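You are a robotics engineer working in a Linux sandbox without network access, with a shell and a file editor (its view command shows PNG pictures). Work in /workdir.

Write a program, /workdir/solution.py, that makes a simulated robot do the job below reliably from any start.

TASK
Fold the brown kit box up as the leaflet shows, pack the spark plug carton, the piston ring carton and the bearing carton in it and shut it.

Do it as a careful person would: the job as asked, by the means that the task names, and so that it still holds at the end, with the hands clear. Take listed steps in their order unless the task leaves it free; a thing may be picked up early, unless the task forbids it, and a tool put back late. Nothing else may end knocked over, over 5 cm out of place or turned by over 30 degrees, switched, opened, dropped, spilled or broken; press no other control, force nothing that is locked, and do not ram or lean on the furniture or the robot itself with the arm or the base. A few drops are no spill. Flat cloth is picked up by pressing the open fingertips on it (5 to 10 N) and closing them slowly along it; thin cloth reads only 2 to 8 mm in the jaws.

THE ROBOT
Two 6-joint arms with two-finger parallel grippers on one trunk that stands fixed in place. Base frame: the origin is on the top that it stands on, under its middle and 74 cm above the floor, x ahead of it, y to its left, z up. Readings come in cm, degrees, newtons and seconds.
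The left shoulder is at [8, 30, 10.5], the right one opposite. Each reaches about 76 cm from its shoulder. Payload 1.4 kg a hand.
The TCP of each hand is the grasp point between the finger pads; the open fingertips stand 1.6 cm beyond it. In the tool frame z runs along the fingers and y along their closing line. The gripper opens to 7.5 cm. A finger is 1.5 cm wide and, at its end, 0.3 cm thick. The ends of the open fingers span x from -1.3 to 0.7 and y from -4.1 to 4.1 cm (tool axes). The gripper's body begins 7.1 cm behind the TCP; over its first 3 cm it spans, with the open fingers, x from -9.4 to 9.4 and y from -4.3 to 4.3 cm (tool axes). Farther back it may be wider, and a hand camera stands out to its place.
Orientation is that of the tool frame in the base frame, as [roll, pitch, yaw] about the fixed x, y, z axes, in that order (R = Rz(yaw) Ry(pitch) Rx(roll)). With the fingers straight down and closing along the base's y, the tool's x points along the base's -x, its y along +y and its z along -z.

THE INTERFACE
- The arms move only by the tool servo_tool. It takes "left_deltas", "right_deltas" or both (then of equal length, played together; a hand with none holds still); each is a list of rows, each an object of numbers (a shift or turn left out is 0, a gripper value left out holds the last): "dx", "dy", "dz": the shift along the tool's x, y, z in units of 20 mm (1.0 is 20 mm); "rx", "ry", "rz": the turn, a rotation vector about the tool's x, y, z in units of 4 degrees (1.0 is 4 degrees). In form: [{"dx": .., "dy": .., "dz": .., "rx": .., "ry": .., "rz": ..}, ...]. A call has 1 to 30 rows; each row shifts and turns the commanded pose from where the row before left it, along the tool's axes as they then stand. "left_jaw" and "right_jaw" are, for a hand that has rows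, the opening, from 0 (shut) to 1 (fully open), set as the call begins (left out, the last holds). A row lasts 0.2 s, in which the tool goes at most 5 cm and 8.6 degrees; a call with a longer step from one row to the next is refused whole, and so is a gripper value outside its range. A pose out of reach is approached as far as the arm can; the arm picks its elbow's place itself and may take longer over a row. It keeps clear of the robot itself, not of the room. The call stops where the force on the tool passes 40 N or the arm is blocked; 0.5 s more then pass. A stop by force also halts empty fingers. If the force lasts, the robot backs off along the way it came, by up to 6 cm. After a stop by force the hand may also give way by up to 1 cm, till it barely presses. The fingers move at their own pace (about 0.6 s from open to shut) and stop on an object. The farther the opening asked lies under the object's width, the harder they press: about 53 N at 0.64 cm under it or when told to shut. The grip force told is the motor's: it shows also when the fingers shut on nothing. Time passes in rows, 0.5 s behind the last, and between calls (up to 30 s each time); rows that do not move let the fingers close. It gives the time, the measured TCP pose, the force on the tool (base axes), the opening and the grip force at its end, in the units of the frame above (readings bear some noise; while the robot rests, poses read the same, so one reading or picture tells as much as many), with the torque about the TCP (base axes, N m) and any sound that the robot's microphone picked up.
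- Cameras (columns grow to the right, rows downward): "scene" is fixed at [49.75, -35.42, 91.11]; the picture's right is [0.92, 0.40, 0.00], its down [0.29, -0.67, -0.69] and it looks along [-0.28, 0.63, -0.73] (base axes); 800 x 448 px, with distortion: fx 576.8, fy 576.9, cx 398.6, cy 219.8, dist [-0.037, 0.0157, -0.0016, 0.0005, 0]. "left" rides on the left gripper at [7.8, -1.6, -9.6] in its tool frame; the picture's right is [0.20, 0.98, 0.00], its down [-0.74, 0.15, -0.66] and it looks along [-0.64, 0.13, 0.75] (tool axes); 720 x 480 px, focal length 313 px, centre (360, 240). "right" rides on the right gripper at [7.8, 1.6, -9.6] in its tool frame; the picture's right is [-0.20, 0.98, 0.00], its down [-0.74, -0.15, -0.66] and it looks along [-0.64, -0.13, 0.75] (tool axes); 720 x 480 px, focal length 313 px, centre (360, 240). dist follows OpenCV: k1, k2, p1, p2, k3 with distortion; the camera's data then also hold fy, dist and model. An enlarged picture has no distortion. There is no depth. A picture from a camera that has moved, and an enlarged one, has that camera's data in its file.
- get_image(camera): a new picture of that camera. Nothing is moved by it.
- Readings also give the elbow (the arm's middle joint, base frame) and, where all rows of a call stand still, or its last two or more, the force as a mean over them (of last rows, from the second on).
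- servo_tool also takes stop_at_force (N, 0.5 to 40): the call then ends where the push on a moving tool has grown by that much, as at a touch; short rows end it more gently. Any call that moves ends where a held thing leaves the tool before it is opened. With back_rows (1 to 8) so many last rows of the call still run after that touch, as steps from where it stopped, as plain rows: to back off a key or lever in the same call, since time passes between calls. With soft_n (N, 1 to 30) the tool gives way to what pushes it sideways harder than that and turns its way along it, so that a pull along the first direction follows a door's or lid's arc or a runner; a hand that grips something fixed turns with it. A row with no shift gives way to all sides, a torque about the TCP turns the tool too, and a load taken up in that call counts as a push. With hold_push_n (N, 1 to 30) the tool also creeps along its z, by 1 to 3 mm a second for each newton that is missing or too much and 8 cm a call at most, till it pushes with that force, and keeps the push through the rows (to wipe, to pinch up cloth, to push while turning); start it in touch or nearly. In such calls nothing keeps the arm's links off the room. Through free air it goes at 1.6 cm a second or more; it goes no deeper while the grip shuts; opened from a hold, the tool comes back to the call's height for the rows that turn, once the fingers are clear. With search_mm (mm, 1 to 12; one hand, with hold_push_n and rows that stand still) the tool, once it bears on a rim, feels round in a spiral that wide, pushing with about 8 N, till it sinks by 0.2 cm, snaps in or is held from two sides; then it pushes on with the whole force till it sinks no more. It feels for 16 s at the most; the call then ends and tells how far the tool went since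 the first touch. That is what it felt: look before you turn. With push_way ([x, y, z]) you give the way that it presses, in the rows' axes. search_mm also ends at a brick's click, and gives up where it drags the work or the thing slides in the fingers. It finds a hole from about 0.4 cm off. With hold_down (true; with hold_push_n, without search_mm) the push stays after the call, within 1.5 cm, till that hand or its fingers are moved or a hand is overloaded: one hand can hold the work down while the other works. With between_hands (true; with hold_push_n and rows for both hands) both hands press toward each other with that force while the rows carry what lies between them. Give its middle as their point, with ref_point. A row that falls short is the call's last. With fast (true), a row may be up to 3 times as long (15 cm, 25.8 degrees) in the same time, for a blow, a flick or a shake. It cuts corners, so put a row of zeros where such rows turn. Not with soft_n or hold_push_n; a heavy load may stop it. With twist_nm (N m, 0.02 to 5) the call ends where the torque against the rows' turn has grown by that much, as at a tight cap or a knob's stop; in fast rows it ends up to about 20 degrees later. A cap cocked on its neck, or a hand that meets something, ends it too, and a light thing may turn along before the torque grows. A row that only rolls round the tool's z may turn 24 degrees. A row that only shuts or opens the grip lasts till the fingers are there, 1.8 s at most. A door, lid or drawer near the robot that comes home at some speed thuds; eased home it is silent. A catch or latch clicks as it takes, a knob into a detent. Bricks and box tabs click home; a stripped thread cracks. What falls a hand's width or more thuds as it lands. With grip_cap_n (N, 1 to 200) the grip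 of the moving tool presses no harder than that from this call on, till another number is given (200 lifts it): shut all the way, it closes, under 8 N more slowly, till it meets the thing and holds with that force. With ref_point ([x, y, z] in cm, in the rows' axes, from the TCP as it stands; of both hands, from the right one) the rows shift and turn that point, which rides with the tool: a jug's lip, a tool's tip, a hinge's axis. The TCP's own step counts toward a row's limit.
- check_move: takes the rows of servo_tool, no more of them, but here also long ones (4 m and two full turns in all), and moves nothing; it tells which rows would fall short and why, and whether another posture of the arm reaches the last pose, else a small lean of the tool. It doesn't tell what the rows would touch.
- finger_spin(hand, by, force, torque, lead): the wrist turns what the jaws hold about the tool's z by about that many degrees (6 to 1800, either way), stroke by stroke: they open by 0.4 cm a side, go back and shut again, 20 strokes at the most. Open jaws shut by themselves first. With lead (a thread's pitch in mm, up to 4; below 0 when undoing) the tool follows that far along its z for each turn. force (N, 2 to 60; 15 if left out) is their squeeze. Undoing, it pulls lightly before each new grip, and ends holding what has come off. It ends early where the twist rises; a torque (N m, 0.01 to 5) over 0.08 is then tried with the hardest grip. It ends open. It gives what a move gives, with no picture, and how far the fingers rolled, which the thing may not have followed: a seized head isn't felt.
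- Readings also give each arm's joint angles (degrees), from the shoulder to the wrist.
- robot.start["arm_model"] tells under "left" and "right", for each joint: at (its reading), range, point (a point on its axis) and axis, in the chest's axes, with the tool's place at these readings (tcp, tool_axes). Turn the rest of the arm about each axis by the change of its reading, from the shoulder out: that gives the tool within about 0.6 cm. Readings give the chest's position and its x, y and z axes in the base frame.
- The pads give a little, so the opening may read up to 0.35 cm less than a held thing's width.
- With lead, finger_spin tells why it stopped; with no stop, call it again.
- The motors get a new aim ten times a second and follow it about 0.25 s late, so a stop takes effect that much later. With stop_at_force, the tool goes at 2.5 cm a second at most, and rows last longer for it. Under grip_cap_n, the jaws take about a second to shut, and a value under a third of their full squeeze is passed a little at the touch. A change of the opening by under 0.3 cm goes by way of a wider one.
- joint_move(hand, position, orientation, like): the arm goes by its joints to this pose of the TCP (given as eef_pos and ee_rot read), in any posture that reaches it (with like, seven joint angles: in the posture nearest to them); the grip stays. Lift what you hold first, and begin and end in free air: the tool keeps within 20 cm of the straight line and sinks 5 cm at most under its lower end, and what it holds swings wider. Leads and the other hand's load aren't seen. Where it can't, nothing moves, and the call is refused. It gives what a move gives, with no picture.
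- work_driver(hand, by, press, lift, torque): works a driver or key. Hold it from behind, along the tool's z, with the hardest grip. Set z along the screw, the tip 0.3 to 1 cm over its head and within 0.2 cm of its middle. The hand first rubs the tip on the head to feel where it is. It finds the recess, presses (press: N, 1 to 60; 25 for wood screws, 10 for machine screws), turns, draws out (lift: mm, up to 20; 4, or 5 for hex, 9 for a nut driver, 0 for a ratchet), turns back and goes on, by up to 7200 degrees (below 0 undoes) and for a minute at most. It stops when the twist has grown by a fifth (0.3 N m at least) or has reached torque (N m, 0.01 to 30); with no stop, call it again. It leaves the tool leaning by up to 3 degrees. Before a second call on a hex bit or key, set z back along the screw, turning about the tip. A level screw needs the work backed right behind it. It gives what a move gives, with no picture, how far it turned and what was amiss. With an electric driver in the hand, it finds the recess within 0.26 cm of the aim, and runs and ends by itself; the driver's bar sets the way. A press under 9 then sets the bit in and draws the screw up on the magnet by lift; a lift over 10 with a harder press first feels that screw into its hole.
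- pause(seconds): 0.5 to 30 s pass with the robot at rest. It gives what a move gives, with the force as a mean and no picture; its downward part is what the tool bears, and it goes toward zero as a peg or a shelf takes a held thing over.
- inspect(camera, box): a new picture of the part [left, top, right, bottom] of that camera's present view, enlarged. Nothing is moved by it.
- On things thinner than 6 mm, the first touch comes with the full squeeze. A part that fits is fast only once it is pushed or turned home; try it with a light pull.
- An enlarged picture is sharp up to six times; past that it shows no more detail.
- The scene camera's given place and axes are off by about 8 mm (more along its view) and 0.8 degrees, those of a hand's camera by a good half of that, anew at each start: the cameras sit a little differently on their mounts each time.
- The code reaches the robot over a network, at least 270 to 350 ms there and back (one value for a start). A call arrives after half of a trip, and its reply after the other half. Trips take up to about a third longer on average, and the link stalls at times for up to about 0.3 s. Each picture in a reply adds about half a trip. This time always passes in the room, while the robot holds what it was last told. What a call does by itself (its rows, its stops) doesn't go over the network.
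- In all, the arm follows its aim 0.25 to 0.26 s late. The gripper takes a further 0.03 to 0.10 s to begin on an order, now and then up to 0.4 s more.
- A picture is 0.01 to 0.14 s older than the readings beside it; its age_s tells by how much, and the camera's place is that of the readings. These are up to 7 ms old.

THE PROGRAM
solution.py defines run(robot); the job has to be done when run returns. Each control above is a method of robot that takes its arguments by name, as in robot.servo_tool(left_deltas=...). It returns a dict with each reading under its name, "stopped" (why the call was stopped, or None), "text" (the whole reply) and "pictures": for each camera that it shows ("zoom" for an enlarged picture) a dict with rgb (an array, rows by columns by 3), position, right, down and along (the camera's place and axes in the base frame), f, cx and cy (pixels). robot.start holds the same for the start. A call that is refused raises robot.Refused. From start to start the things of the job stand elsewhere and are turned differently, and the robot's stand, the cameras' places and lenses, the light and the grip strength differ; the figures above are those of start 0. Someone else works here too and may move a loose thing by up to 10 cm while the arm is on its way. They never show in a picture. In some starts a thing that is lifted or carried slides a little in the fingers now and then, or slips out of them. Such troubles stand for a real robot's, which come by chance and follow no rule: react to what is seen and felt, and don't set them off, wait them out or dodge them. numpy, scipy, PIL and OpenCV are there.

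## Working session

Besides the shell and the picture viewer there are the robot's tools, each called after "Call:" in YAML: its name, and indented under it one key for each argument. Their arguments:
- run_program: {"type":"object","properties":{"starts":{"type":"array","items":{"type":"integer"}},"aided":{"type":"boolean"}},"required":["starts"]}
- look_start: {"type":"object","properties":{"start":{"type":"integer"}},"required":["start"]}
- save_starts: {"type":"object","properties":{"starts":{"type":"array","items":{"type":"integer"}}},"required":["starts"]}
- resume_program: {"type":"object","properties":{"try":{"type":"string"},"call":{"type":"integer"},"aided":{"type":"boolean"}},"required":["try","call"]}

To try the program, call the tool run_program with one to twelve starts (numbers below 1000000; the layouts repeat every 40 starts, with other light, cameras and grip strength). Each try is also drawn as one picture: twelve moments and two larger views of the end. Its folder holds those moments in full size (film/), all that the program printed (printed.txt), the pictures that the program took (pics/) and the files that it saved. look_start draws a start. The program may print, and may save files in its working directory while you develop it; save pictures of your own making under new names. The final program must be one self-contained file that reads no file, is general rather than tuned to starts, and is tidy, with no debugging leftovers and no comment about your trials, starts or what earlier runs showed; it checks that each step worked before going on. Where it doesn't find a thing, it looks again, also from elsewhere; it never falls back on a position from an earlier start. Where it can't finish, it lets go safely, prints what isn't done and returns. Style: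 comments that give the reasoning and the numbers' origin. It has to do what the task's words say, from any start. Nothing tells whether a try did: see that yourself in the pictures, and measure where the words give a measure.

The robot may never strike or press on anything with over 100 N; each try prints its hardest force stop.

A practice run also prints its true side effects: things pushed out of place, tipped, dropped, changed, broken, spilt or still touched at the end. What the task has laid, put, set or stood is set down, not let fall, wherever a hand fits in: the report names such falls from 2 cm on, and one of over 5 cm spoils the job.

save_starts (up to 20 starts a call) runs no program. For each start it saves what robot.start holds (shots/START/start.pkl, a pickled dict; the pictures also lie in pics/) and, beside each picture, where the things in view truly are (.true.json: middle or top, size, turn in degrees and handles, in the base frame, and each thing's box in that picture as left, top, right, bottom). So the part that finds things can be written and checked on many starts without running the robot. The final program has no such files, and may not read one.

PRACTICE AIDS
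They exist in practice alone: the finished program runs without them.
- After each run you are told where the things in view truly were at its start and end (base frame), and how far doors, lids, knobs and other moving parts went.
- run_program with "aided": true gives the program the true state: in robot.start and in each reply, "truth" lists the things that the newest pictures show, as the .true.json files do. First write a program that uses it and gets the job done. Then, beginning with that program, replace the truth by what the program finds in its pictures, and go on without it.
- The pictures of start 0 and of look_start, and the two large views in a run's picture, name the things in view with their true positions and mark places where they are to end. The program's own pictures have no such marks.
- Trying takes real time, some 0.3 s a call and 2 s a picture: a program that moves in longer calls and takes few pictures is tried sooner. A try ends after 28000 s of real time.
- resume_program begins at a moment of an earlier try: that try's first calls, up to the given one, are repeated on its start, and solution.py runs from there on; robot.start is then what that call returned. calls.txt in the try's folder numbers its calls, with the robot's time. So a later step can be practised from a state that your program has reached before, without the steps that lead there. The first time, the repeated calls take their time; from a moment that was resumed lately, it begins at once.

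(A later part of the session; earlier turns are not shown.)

```bash
cd /workdir; wc -l src/*; ls
```

```text
  229 src/a_arm.py
  133 src/b_box.py
  163 src/c_rig.py
  446 src/d_sight.py
  122 src/dev.py
  328 src/e_fold.py
  367 src/f_job.py
   15 src/g_run.py
 1803 total
cal1.py
cal2.py
dry.py
e1.py
e2.py
e3.py
ed.py
fl
fl2
fr1.py
kfit.py
kin.py
lay.py
lb.py
lg.py
lib0.py
lj.py
ls.py
mk
mont.py
old
pics
plan.py
pnp.py
pr
rect0.py
runs
selfc.py
selffit.py
shots
sim.py
solution.py
spheres.npy
src
st.py
start0
t1.py
t2.py
top.py
v
vt1.py
vt2.py
vt3.py
vt4.py
x
```

```bash
cd /workdir; cat src/a_arm.py src/b_box.py
```

```text
"""Folds the brown kit box up, packs the three cartons and shuts the lid.

Lengths are in cm, angles in degrees, forces in N. A pose is a 4 x 4 matrix.
"""
import itertools
import re
from collections import namedtuple
from contextlib import suppress
from functools import cached_property, partial

import cv2
import numpy as np
from scipy import ndimage
from scipy.spatial.transform import Rotation

# ---------------------------------------------------------------- geometry

X, Y, Z = np.eye(3)


def vec(*values):
    return np.array(values, float)


def choices(*lists):
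    return list(itertools.product(*lists))


def rot(axis, angle):
    return cv2.Rodrigues(np.radians(angle) * np.asarray(axis, float))[0]


def pose(axes=np.eye(3), place=(0, 0, 0)):
    T = np.eye(4)
    T[:3, :3], T[:3, 3] = axes, place
    return T


def planar(x, y, yaw):
    return pose(rot(Z, yaw), (x, y, 0))


def place_of(T):
    return vec(T[0, 3], T[1, 3], atan2(T[1, 0], T[0, 0]))


def misplaced(error):
    """The pose for a shift and a rotation vector."""
    return pose(rot(error[3:], 1), error[:3])


def apply(T, points):
    return np.asarray(points, float) @ T[:3, :3].T + T[:3, 3]


def wrap(angle, period=360):
    return (angle + period / 2) % period - period / 2


def turn_vector(A, B):
    """The turn from pose A to pose B, about A's axes."""
    return Rotation.from_matrix(A[:3, :3].T @ B[:3, :3]).as_rotvec(degrees=True)


def between(A, B, share):
    return pose(A[:3, :3] @ rot(turn_vector(A, B), share), A[:3, 3] + share * (B[:3, 3] - A[:3, 3]))


def sin(angle):
    return np.sin(np.radians(angle))


def cos(angle):
    return np.cos(np.radians(angle))


def atan2(y, x):
    return np.degrees(np.arctan2(y, x))


# ---------------------------------------------------------------- the arms

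HANDS = ("left", "right")
SIDE = {"left": 1, "right": -1}
OTHER = {"left": "right", "right": "left"}
TIP = 1.6  # from the TCP to the fingertips
OPEN = 7.5
# The work keeps to this side of x = 44: farther out the bench ends, or the leaflet leans back.
FAR_LIMIT = 44

# Link lengths and joint ranges as robot.start["arm_model"] gives them. Both arms
# are written with the left arm's signs; the third of the seven readings never moves.
UPPER_ARM, FOREARM, FOREARM_KINK, WRIST, HAND_Z, HAND_X = 26.4, 25.23, 13.76, 7.4, 16.6, 4.4
JOINT_MIN = vec(-148, -88, 2, -88, 2, -118)
JOINT_MAX = vec(173, 118, 175, 88, 178, 118)
# N m per radian: the ratio of the torque readings to the joints' distance from their aim.
STIFFNESS = vec(80, 80, 80, 10, 10, 10)
# How far friction keeps each joint behind its aim in free air.
FRICTION_LAG = vec(0.2, 0.6, 0.4, 0.4, 0.4, 0.25)


def arm_root(hand):
    return vec(6, 30 * SIDE[hand], 10.5)


def joints(T, hand):
    """Joint angles for a TCP pose, or for many. Out of reach, the elbow comes out straight."""
    T = np.asarray(T)
    wrist = T[..., :3, :] @ vec(-HAND_X, 0, -HAND_Z, 1) - arm_root(hand)
    heading = atan2(wrist[..., 1], wrist[..., 0])
    # The parts of the tool's three axes that point away from the root, across that and up.
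    ahead, aside, up = np.moveaxis(T[..., :3, :3], (-2, -1), (0, 1))
    out, across = cos(heading) * ahead + sin(heading) * aside, cos(heading) * aside - sin(heading) * ahead
    pitch = atan2(out[2], -up[2])
    swing = atan2(across[2], np.hypot(out[2], up[2]))
    unrolled = -cos(pitch) * out - sin(pitch) * up
    roll = atan2(unrolled[1], unrolled[0])
    far, high = np.hypot(wrist[..., 0], wrist[..., 1]) - 2 - WRIST * sin(pitch), wrist[..., 2] + WRIST * cos(pitch)
    bend = (far ** 2 + high ** 2 - UPPER_ARM ** 2 - FOREARM ** 2) / (2 * UPPER_ARM * FOREARM)
    bend = np.degrees(np.arccos(np.clip(bend, -1, 1)))
    shoulder = atan2(far, high) - atan2(FOREARM * sin(bend), UPPER_ARM + FOREARM * cos(bend))
    elbow, side = bend + FOREARM_KINK, SIDE[hand]
    return np.stack([-side * heading, shoulder, elbow, 180 - pitch - shoulder - elbow, 90 + side * swing, side * roll], -1)


def link_frames(q, hand):
    """Frames (n, 7, 3, 4) of the root and the six links; mirror images for the right arm."""
    q = np.atleast_2d(q)[:, :, None]
    out, across = cos(q[:, 0]) * X - sin(q[:, 0]) * Y, sin(q[:, 0]) * X + cos(q[:, 0]) * Y

    def tilted(angle):
        return sin(angle) * out + cos(angle) * Z

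    upper, fore, last = np.cumsum(q[:, 1:4], 1).transpose(1, 0, 2)
    root = arm_root("left") + 0 * out
    shoulder = root + 2 * out
    elbow = shoulder + UPPER_ARM * tilted(upper)
    knuckle = elbow + FOREARM * tilted(fore - FOREARM_KINK)
    wrist = knuckle + WRIST * tilted(last)
    z = sin(q[:, 4]) * tilted(last) - cos(q[:, 4]) * across
    unrolled = tilted(last + 90)
    x = cos(q[:, 5]) * unrolled - sin(q[:, 5]) * np.cross(z, unrolled)
    links = [(X + 0 * out, Z + 0 * out, root), (out, Z + 0 * out, root),
             (tilted(upper + 90), tilted(upper), shoulder), (tilted(fore + 90), tilted(fore), elbow),
             (unrolled, tilted(last), knuckle), (unrolled, z, wrist), (x, z, wrist + HAND_Z * z + HAND_X * x)]
    frames = np.stack([np.stack([a, np.cross(c, a), c, p], 2) for a, c, p in links], 1)
    frames[:, :, 1] *= SIDE[hand]
    return frames


def tool_pose(q, hand):
    frame = link_frames(q, hand)[0, 6]
    return pose(frame[:, :3] * (1, SIDE[hand], 1), frame[:, 3])


def sag(q):
    """How far the arm's weight bends the joints beyond their readings; fitted to pictures of the flat blank."""
    lever = sin(q[1:4].sum())
    return vec(0, 0.5 * sin(q[1]), 0.3 * lever, 0.8 * lever, 0.4 * cos(q[4]), 0)


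def true_pose(q, errors, hand):
    """The TCP for read joint angles, given the errors of the six joints' zeros and of the root's place."""
    return misplaced(errors[6:12]) @ tool_pose(q + errors[:6] + sag(q), hand)


def reading_for(T, errors, hand):
    q = joints(np.linalg.inv(misplaced(errors[6:12])) @ T, hand) - errors[:6]
    return q - sag(q)


def give(q, hand, force, point):
    """How far the aim must lie beyond the postures q for the soft joints to push with force at a point of the tool."""
    point = np.c_[np.atleast_2d(point) * (1, SIDE[hand], 1), np.ones(len(q))]
    places = [np.einsum("nij,nj->ni", link_frames(q + nudge, hand)[:, 6], point) for nudge in (0, *0.01 * np.eye(6))]
    torques = np.stack([((place - places[0]) / 100 / np.radians(0.01) * force).sum(1) for place in places[1:]], 1)
    return np.degrees(torques / STIFFNESS)


# Balls (link, x, y, z, radius) that wrap an arm, its hand and camera, and the pole between the arms.
BALLS = np.array(
    [(0, 0, 0, -7, 6), (1, 1, 0, -1, 5.5)]
    + [(2, 0, 0, z, 4) for z in (0, 5, 10, 15, 20)] + [(2, 0, y, 26.4, 4) for y in (-1.5, 1.5)]
    + [(3, -3, 0, 2, 4)] + [(3, -6, 0, z, 3.2) for z in (6, 10, 14, 18)]
    + [(3, -6, y, 24.5, 3.2) for y in (-1.3, 1.3)]
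    + [(4, 0, 0, 2, 3.2), (4, -4, 0, 3.5, 3), (4, -7, 0, 7.4, 3.2), (4, -4, 0, 7.4, 3.2)]
    + [(5, 0, 0, 0, 3.3), (5, 0, 0, 3, 3.2), (6, -4.4, 0, -11, 3.4)]
    + [(6, x, y, -8.6, 2.3) for x in (-7.5, -4, -0.5) for y in (-2.3, 2.3)]
    + [(6, 8.5, -2, -11, 2.6), (6, 4, -1, -12, 1.5)]
    + [(6, -2.5, y, -5.5, 2.2) for y in (-4, 4)] + [(6, 0, 0, 0, 1)]
    + [(0, -6, -30, z - 10.5, 4.5 if z < 9 else 2.5) for z in range(0, 50, 4)], float)
BALL_LINK, BALL_RADIUS = BALLS[:, 0].astype(int), BALLS[:, 4]
BULKY = (BALL_LINK > 2) & ((BALL_LINK < 6) | (BALLS[:, 3] < -6))  # from the forearm to the fingers' roots
OWN_PAIRS = np.nonzero((BALL_LINK[:, None] >= 5) & (BALL_LINK <= 2) | (BALL_LINK[:, None] >= 2) & (BALLS[:, 2] < -20))


def ball_centres(q, hand):
    return np.einsum("nkij,kj->nki", link_frames(q, hand)[:, BALL_LINK], np.c_[BALLS[:, 1:4], np.ones(len(BALLS))])


def own_room(q, hand):
    """For each posture the least room, in cm, to the joints' stops (4 degrees count 1), to full stretch,
    to the robot itself and to what stands round the work."""
    q = np.atleast_2d(q)
    bend = q[:, 2] - FOREARM_KINK
    slack = UPPER_ARM + FOREARM - np.hypot(UPPER_ARM + FOREARM * cos(bend), FOREARM * sin(bend))
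    room = np.minimum(np.minimum(q - JOINT_MIN, JOINT_MAX - q).min(1) / 4, slack)
    fit = room > 0
    centres, (i, j) = ball_centres(q[fit], hand), OWN_PAIRS
    own = np.linalg.norm(centres[:, i] - centres[:, j], axis=2) - BALL_RADIUS[i] - BALL_RADIUS[j]
    beyond = FAR_LIMIT + 3.5 + 0.6 * centres[..., 2] - centres[..., 0] - BALL_RADIUS
    above = (centres[..., 2] - BALL_RADIUS + 1)[:, BULKY]
    room[fit] = np.minimum(room[fit], np.c_[own, beyond, above].min(1))
    return room


def arms_gap(q):
    """The gap between the two arms; q gives each one posture, or one for every moment."""
    moving = BALL_LINK > 1
    left, right = (ball_centres(q[hand], hand)[:, moving] for hand in HANDS)
    radius = BALL_RADIUS[moving]
    return (np.linalg.norm(left[:, :, None] - right[:, None], axis=3) - radius[:, None] - radius).min((1, 2))


def finger_room(T, opening, points):
    """How far the nearest point lies outside the fingers: wedges, straight toward the camera and slanted away from it."""
    x, y, z = apply(np.linalg.inv(T), points).T
    back, outside = TIP - z, abs(y) - opening / 2
    return np.max([-back, x - 0.7, -0.7 * (x + 0.6 + 0.9 * back), -outside, outside - 0.3 - 0.25 * back], 0).min()


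# ---------------------------------------------------------------- the things

# Measured on rectified pictures of the flat blank. Its frame stands under the middle of
# the floor, with y from the front wall to the lid. The creases lie in the card's mid-plane.
CARD = 0.3
HALF_WIDTH, HALF_DEPTH, WALL = 9.15, 6.9, 5.31


def both_halves(half):
    return half + [(-x, y) for x, y in reversed(half)]


def blank_panels():
    """name: (parent, middle of the crease, heading from the crease into the panel, outline)."""
    panels = {
        "floor": (None, (0, 0), 0, both_halves([(9.15, -6.9), (9.15, 6.9)])),
        "front wall": ("floor", (0, -6.9), -90, both_halves([(9.25, -12.21), (9.25, -6.9)])),
        "wall top": ("front wall", (0, -12.21), -90, both_halves([(8.85, -12.88), (8.85, -12.21)])),
        "inner wall": ("wall top", (0, -12.88), -90, both_halves([(8.55, -17.95), (8.82, -12.88)])),
        "back wall": ("floor", (0, 6.9), 90, both_halves([(9.15, 6.9), (9.15, 12.22)])),
        "lid": ("back wall", (0, 12.22), 90, both_halves([(8.68, 12.22), (8.68, 25.02)])),
        "lid flap": ("lid", (0, 25.02), 90, both_halves([(8.2, 25.02), (7.05, 29.5)])),
    }
    wall = vec((9.15, -6.57), (14.46, -6.57), (14.46, 6.57), (9.15, 6.57))
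    ear = vec((9.4, 6.57), (14.3, 6.57), (14.3, 10.55), (13.25, 12.55), (9.4, 12.55))
    wing = vec((8.7, 12.9), (10.3, 13.7), (11.7, 15.2), (13.2, 17.8), (13.2, 22.55), (8.7, 24.3))
    for side, s in (("left", -1), ("right", 1)):
        panels[f"{side} side"] = ("floor", (9.15 * s, 0), 90 - 90 * s, (wall * (s, 1))[::s])
        panels[f"{side} lid wing"] = ("lid", (8.68 * s, 20.2), 90 - 90 * s, (wing * (s, 1))[::s])
        for end, e in (("front", -1), ("back", 1)):
            panels[f"{side} {end} ear"] = (f"{side} side", (11.85 * s, 6.57 * e), 90 * e, (ear * (s, e))[::s * e])
    return panels


PANELS = blank_panels()
FOLDS = list(PANELS)[1:]
# A crease's frame: x into the unfolded panel, y along the crease, z to the inside of the box.
CREASES = {name: pose(rot(Z, heading), (*middle, CARD / 2)) for name, (_, middle, heading, _) in PANELS.items()}
WIDTHS = {name: max((outline - vec(*middle)) @ vec(cos(heading), sin(heading)))
          for name, (_, middle, heading, outline) in PANELS.items()}


def swung_by(names):
    """For each panel, whether it moves when one of these creases is folded."""
    swung = {None: False}
    for name, (parent, *_) in PANELS.items():
        swung[name] = name in names or swung[parent]
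    return np.array([swung[name] for name in PANELS])


def within(outline, points, margin=0):
    along = np.roll(outline, -1, 0) - outline
    outward = along[:, ::-1] * (1, -1) / np.linalg.norm(along, axis=1)[:, None]
    return (points @ outward.T < (outline * outward).sum(1) + margin).all(-1)


def edge_samples():
    """Points every 5 mm round each panel: the panel's number, the point, the way out and the crease there, or 0."""
    samples = []
    for number, (*_, outline) in enumerate(PANELS.values()):
        for start, end in zip(outline, np.roll(outline, -1, 0)):
            length = np.linalg.norm(end - start)
            outward = (end - start)[::-1] * (1, -1) / length
            for point in np.linspace(start, end, int(2 * length) + 1)[1:-1]:
                on_tab = point[1] < -17.9 and 3.1 < abs(point[0]) < 7
                crease = [max(number, other) for other, panel in enumerate(PANELS.values())
                          if within(panel[3], point + 0.05 * outward)]
                if not on_tab:
                    samples.append((number, (*point, CARD / 2, 1), (*outward, 0, 0), sum(crease)))
    return map(np.array, zip(*samples))


EDGE_PANEL, EDGE_POINT, EDGE_OUTWARD, EDGE_CREASE = edge_samples()


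class Box:
    """Where the box stands (x, y, heading) and how far each crease is folded."""
    colour, level = "brown", CARD

    def __init__(self, place, angles=None):
        self.place = vec(*place)
        self.angles = {**dict.fromkeys(FOLDS, 0.0), **(angles or {})}
        self.frame = planar(*place)

    @cached_property
    def panels(self):
        """For each panel the pose that takes the points of the flat blank to where they are now."""
        panels = {"floor": self.frame}
        for name in FOLDS:
            fold = CREASES[name] @ pose(rot(-Y, self.angles[name])) @ np.linalg.inv(CREASES[name])
            panels[name] = panels[PANELS[name][0]] @ fold
        return panels

    def crease(self, name):
        return self.panels[PANELS[name][0]] @ CREASES[name]

    def at(self, place):
        return Box(place, self.angles)

    def folded(self, angles):
        return Box(self.place, {**self.angles, **angles})

    def pieces(self, names=PANELS):
        return [apply(self.panels[name], np.insert(PANELS[name][3], 2, CARD / 2, 1)) for name in names]

    def edge_points(self, panel=EDGE_PANEL, points=EDGE_POINT):
        return np.einsum("nij,nj->ni", vec(*self.panels.values())[panel, :3], points)


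class Block:
    """The tray or a carton; foot is the height that it lies at."""

    def __init__(self, colour, size, place=(26, 0, 0), foot=0.3):
        self.colour, self.size, self.place, self.foot = colour, vec(*size), vec(*place), foot
        self.frame, self.level = planar(*place), foot + size[2] / 2

    def at(self, place):
        return Block(self.colour, self.size, place, self.foot)

    def pieces(self, count=2):
        steps = np.linspace(-0.5, 0.5, count)
        return [apply(self.frame, choices(steps, steps, (0, 1)) * self.size + self.foot * Z)]

    def distance(self, points):
        return (abs(apply(np.linalg.inv(self.frame), points)) - self.size / 2)[..., :2].max(-1)


TRAY = Block("black", (13, 25, 1), foot=0)
CARTONS = {"spark plug carton": Block("yellow", (8.6, 2.2, 2.2)),
           "piston ring carton": Block("blue", (5.6, 5.6, 1.7)),
           "bearing carton": Block("green", (4.4, 3.4, 2))}
```

```bash
cd /workdir; cat src/c_rig.py
```

```text
# ---------------------------------------------------------------- moving


class Trouble(Exception):
    """A move that did not go as planned; the step may be tried again."""


def wrist_terms(T, hand):
    """Bearing, distance and height of the fingertips from the arm's root; the wrist's pitch, swing and roll."""
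    q, tip = joints(T, hand), apply(T, TIP * Z) - arm_root(hand) * (1, 1, 0)
    return vec(-SIDE[hand] * atan2(tip[1], tip[0]), np.hypot(*tip[:2]), tip[2], 180 - q[1:4].sum(), q[4], q[5])


def from_wrist_terms(terms, hand):
    """The pose for wrist_terms. High up the wrist cannot point down, so the fingers tip outward as needed."""
    bearing, distance, height, pitch, swing, roll = terms
    for pitch in pitch + np.arange(0, 90, 2):
        frames = link_frames(vec(0, 0, 90, 90 - pitch, swing, roll), "left")[0]
        aside = (frames[6] @ vec(0, 0, TIP, 1) - frames[5, :, 3])[1]
        heading = bearing + np.degrees(np.arcsin(np.clip(aside / distance, -1, 1)))
        axes = tool_pose(vec(heading, 0, 90, 90 - pitch, swing, roll), hand)[:3, :3]
        tip = arm_root(hand) * (1, 1, 0) + vec(distance * cos(bearing), -SIDE[hand] * distance * sin(bearing), height)
        T = pose(axes, tip - TIP * axes[:, 2])
        if joints(T, hand)[3] < JOINT_MAX[3] - 6:
            break
    return T


def parked(hand):
    return from_wrist_terms(vec(-10, 28, 15, 10, 90, 0), hand)


class Arms:
    """Moves the hands through true poses: it allows for the arms' errors and the joints' friction."""

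    def __init__(self, robot):
        self.robot, self.reply = robot, robot.start
        self.errors = {hand: np.zeros(12) for hand in HANDS}
        self.aim = {hand: self.read_joints(hand) for hand in HANDS}
        self.sent = {hand: tool_pose(self.aim[hand], hand) for hand in HANDS}
        self.lead = {hand: np.zeros(6) for hand in HANDS}
        self.heard = ""
        self.safe_height = 9

    def read_joints(self, hand):
        axes = Rotation.from_euler("xyz", self.reply[hand + "_ee_rot"], degrees=True).as_matrix()
        return joints(pose(axes, self.reply[hand + "_eef_pos"]), hand)

    def posture(self, hand):
        return joints(self.pose(hand), hand)

    def pose(self, hand):
        return true_pose(self.read_joints(hand), self.errors[hand], hand)

    def aimed(self, hand):
        return true_pose(self.aim[hand], self.errors[hand], hand)

    def opening(self, hand):
        return self.reply[hand + "_opening"]

    def height(self, hand):
        return apply(self.pose(hand), TIP * Z)[2]

    def move(self, ways, jaws=None, grip=None, step=3.0, turn=7.0, still=0):
        """Plays lists of poses for one hand or both; jaws gives openings in cm, set as the move begins."""
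        jaws = jaws or {}
        ways = {hand: [self.aimed(hand), *ways.get(hand, [])] for hand in {**ways, **jaws}}
        legs = max(2, *map(len, ways.values()))
        ways = {hand: way + way[-1:] * (legs - len(way)) for hand, way in ways.items()}
        path = []
        for leg in range(legs - 1):
            ends = {hand: way[leg:leg + 2] for hand, way in ways.items()}
            rows = max(max(np.linalg.norm((B - A)[:3, 3]) / step, np.linalg.norm(turn_vector(A, B)) / turn)
                       for A, B in ends.values())
            for share in np.linspace(0, 1, int(rows) + 2)[1:]:
                path.append({hand: between(A, B, share) for hand, (A, B) in ends.items()})
        path += path[-1:] * still
        orders = {hand + "_jaw": float(np.clip(width / OPEN, 0, 1)) for hand, width in jaws.items()}
        if grip:
            orders["grip_cap_n"] = grip
        while path:
            rows = {hand + "_deltas": [self.row(hand, poses[hand]) for poses in path[:30]] for hand in ways}
            self.reply = self.robot.servo_tool(**rows, **orders)
            self.heard += self.reply["text"]
            stopped = self.reply["stopped"] or "out of reach" in self.reply["text"] and "a pose was out of reach"
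            path = path[self.carry_on(stopped, ways) if stopped else 30:]

    def carry_on(self, stopped, moving):
        """Any stop lets both hands go slack where they are. Card that folds in the jaws can pass for a thing
        that left them; then the resting hand takes up its load again and the move goes on. Gives the rows done."""
        resting = {hand: [self.aimed(hand)] for hand in HANDS if hand not in moving}
        for hand in HANDS:
            self.aim[hand], self.lead[hand] = self.read_joints(hand), np.zeros(6)
            self.sent[hand] = tool_pose(self.aim[hand], hand)
        if "left the tool" not in stopped:
            raise Trouble(stopped)
        if resting:
            self.move(resting)
        row = re.search(r"row (\d+)", stopped)
        return int(row[1]) - 1 if row else 30

    def row(self, hand, T):
        """The next row toward T. Each joint's aim leads by its friction lag, the way it last went."""
        q = reading_for(T, self.errors[hand], hand)
        change = np.clip(2 * (q - self.aim[hand]), -FRICTION_LAG, FRICTION_LAG)
        limit = np.maximum(FRICTION_LAG, abs(self.lead[hand]) - abs(q - self.aim[hand]) / 30)
        self.lead[hand] = np.clip(self.lead[hand] + change, -limit, limit)
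        self.aim[hand], last = q, self.sent[hand]
        goal = tool_pose(q + self.lead[hand], hand)
        shift, turn = last[:3, :3].T @ (goal - last)[:3, 3], turn_vector(last, goal)
        # A row may go 5 cm and 8.6 degrees; what is over is made up in the next.
        shift, turn = shift / max(1, np.linalg.norm(shift) / 4.9), turn / max(1, np.linalg.norm(turn) / 8.5)
        self.sent[hand] = last @ pose(rot(turn, 1), shift)
        return dict(zip(("dx", "dy", "dz", "rx", "ry", "rz"), map(float, (*shift / 2, *turn / 4))))

    def settle(self, hand):
        """Friction varies, and leaves the fingers some 3 mm off. This leads each joint on by what it lacks."""
        for attempt in range(2):
            if np.linalg.norm((self.aimed(hand) - self.pose(hand))[:3, 3]) < 0.15:
                return
            miss, lead = self.aim[hand] - self.read_joints(hand), self.lead[hand]
            needed = np.sign(miss) * np.clip((lead + miss) * np.sign(miss), 0.7 * FRICTION_LAG, 1.5)
            self.lead[hand] = np.where(abs(miss) > 0.08, needed, lead)
            self.move({hand: []})

    def route(self, hand, goal):
        """A way to goal, or to over it, with the fingertips at a safe height, and its room to the robot and the other arm."""
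        start, end = wrist_terms(self.aimed(hand), hand), wrist_terms(goal, hand)
        other = self.posture(OTHER[hand])
        best = (-np.inf, None)
        for outward, aside in ((0, 0), (4, 0), (-4, 0), (0, 15), (8, 0), (5, 15), (-5, 15), (0, 30), (12, 0), (6, 30)):
            count = 2 + int(max(abs(end - start) * (1, 2, 0, 1, 1, 1)) + 4 * abs(outward) + 2 * aside) // 18
            way = []
            for share in np.linspace(0, 1, count):
                terms = start + share * (end - start) + sin(180 * share) * vec(-aside, outward, 0, 0, 0, 0)
                terms[2] = max(terms[2], self.safe_height)
                way.append(from_wrist_terms(terms, hand))
            q = np.array([joints(T, hand) for T in way])
            room = min(*own_room(q, hand), *arms_gap({hand: q, OTHER[hand]: other}))
            if room > best[0] + 0.2:
                best = (room, way)
            if room > 1.4:
                break
        return best[1], best[0]

    def travel(self, hand, goal, jaw=None):
        self.move({hand: self.route(hand, goal)[0]}, {} if jaw is None else {hand: jaw}, step=4.5, turn=8)

    def park(self, hand):
        if abs(joints(parked(hand), hand) - self.posture(hand)).max() > 5:
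            self.travel(hand, parked(hand))

    def back_off(self):
        """Opens the jaws a little and draws each low hand out along its fingers, or else straight up."""
        for hand in HANDS:
            T, opening = self.pose(hand), max(3, self.opening(hand) + 1)
            for way in (Z - 4 * T[:3, 2], 5 * Z) if self.height(hand) < self.safe_height else ():
                goal = pose(place=way) @ T
                with suppress(Trouble):
                    self.move({hand: [goal]}, {hand: opening}, step=0.8)
                    break
```

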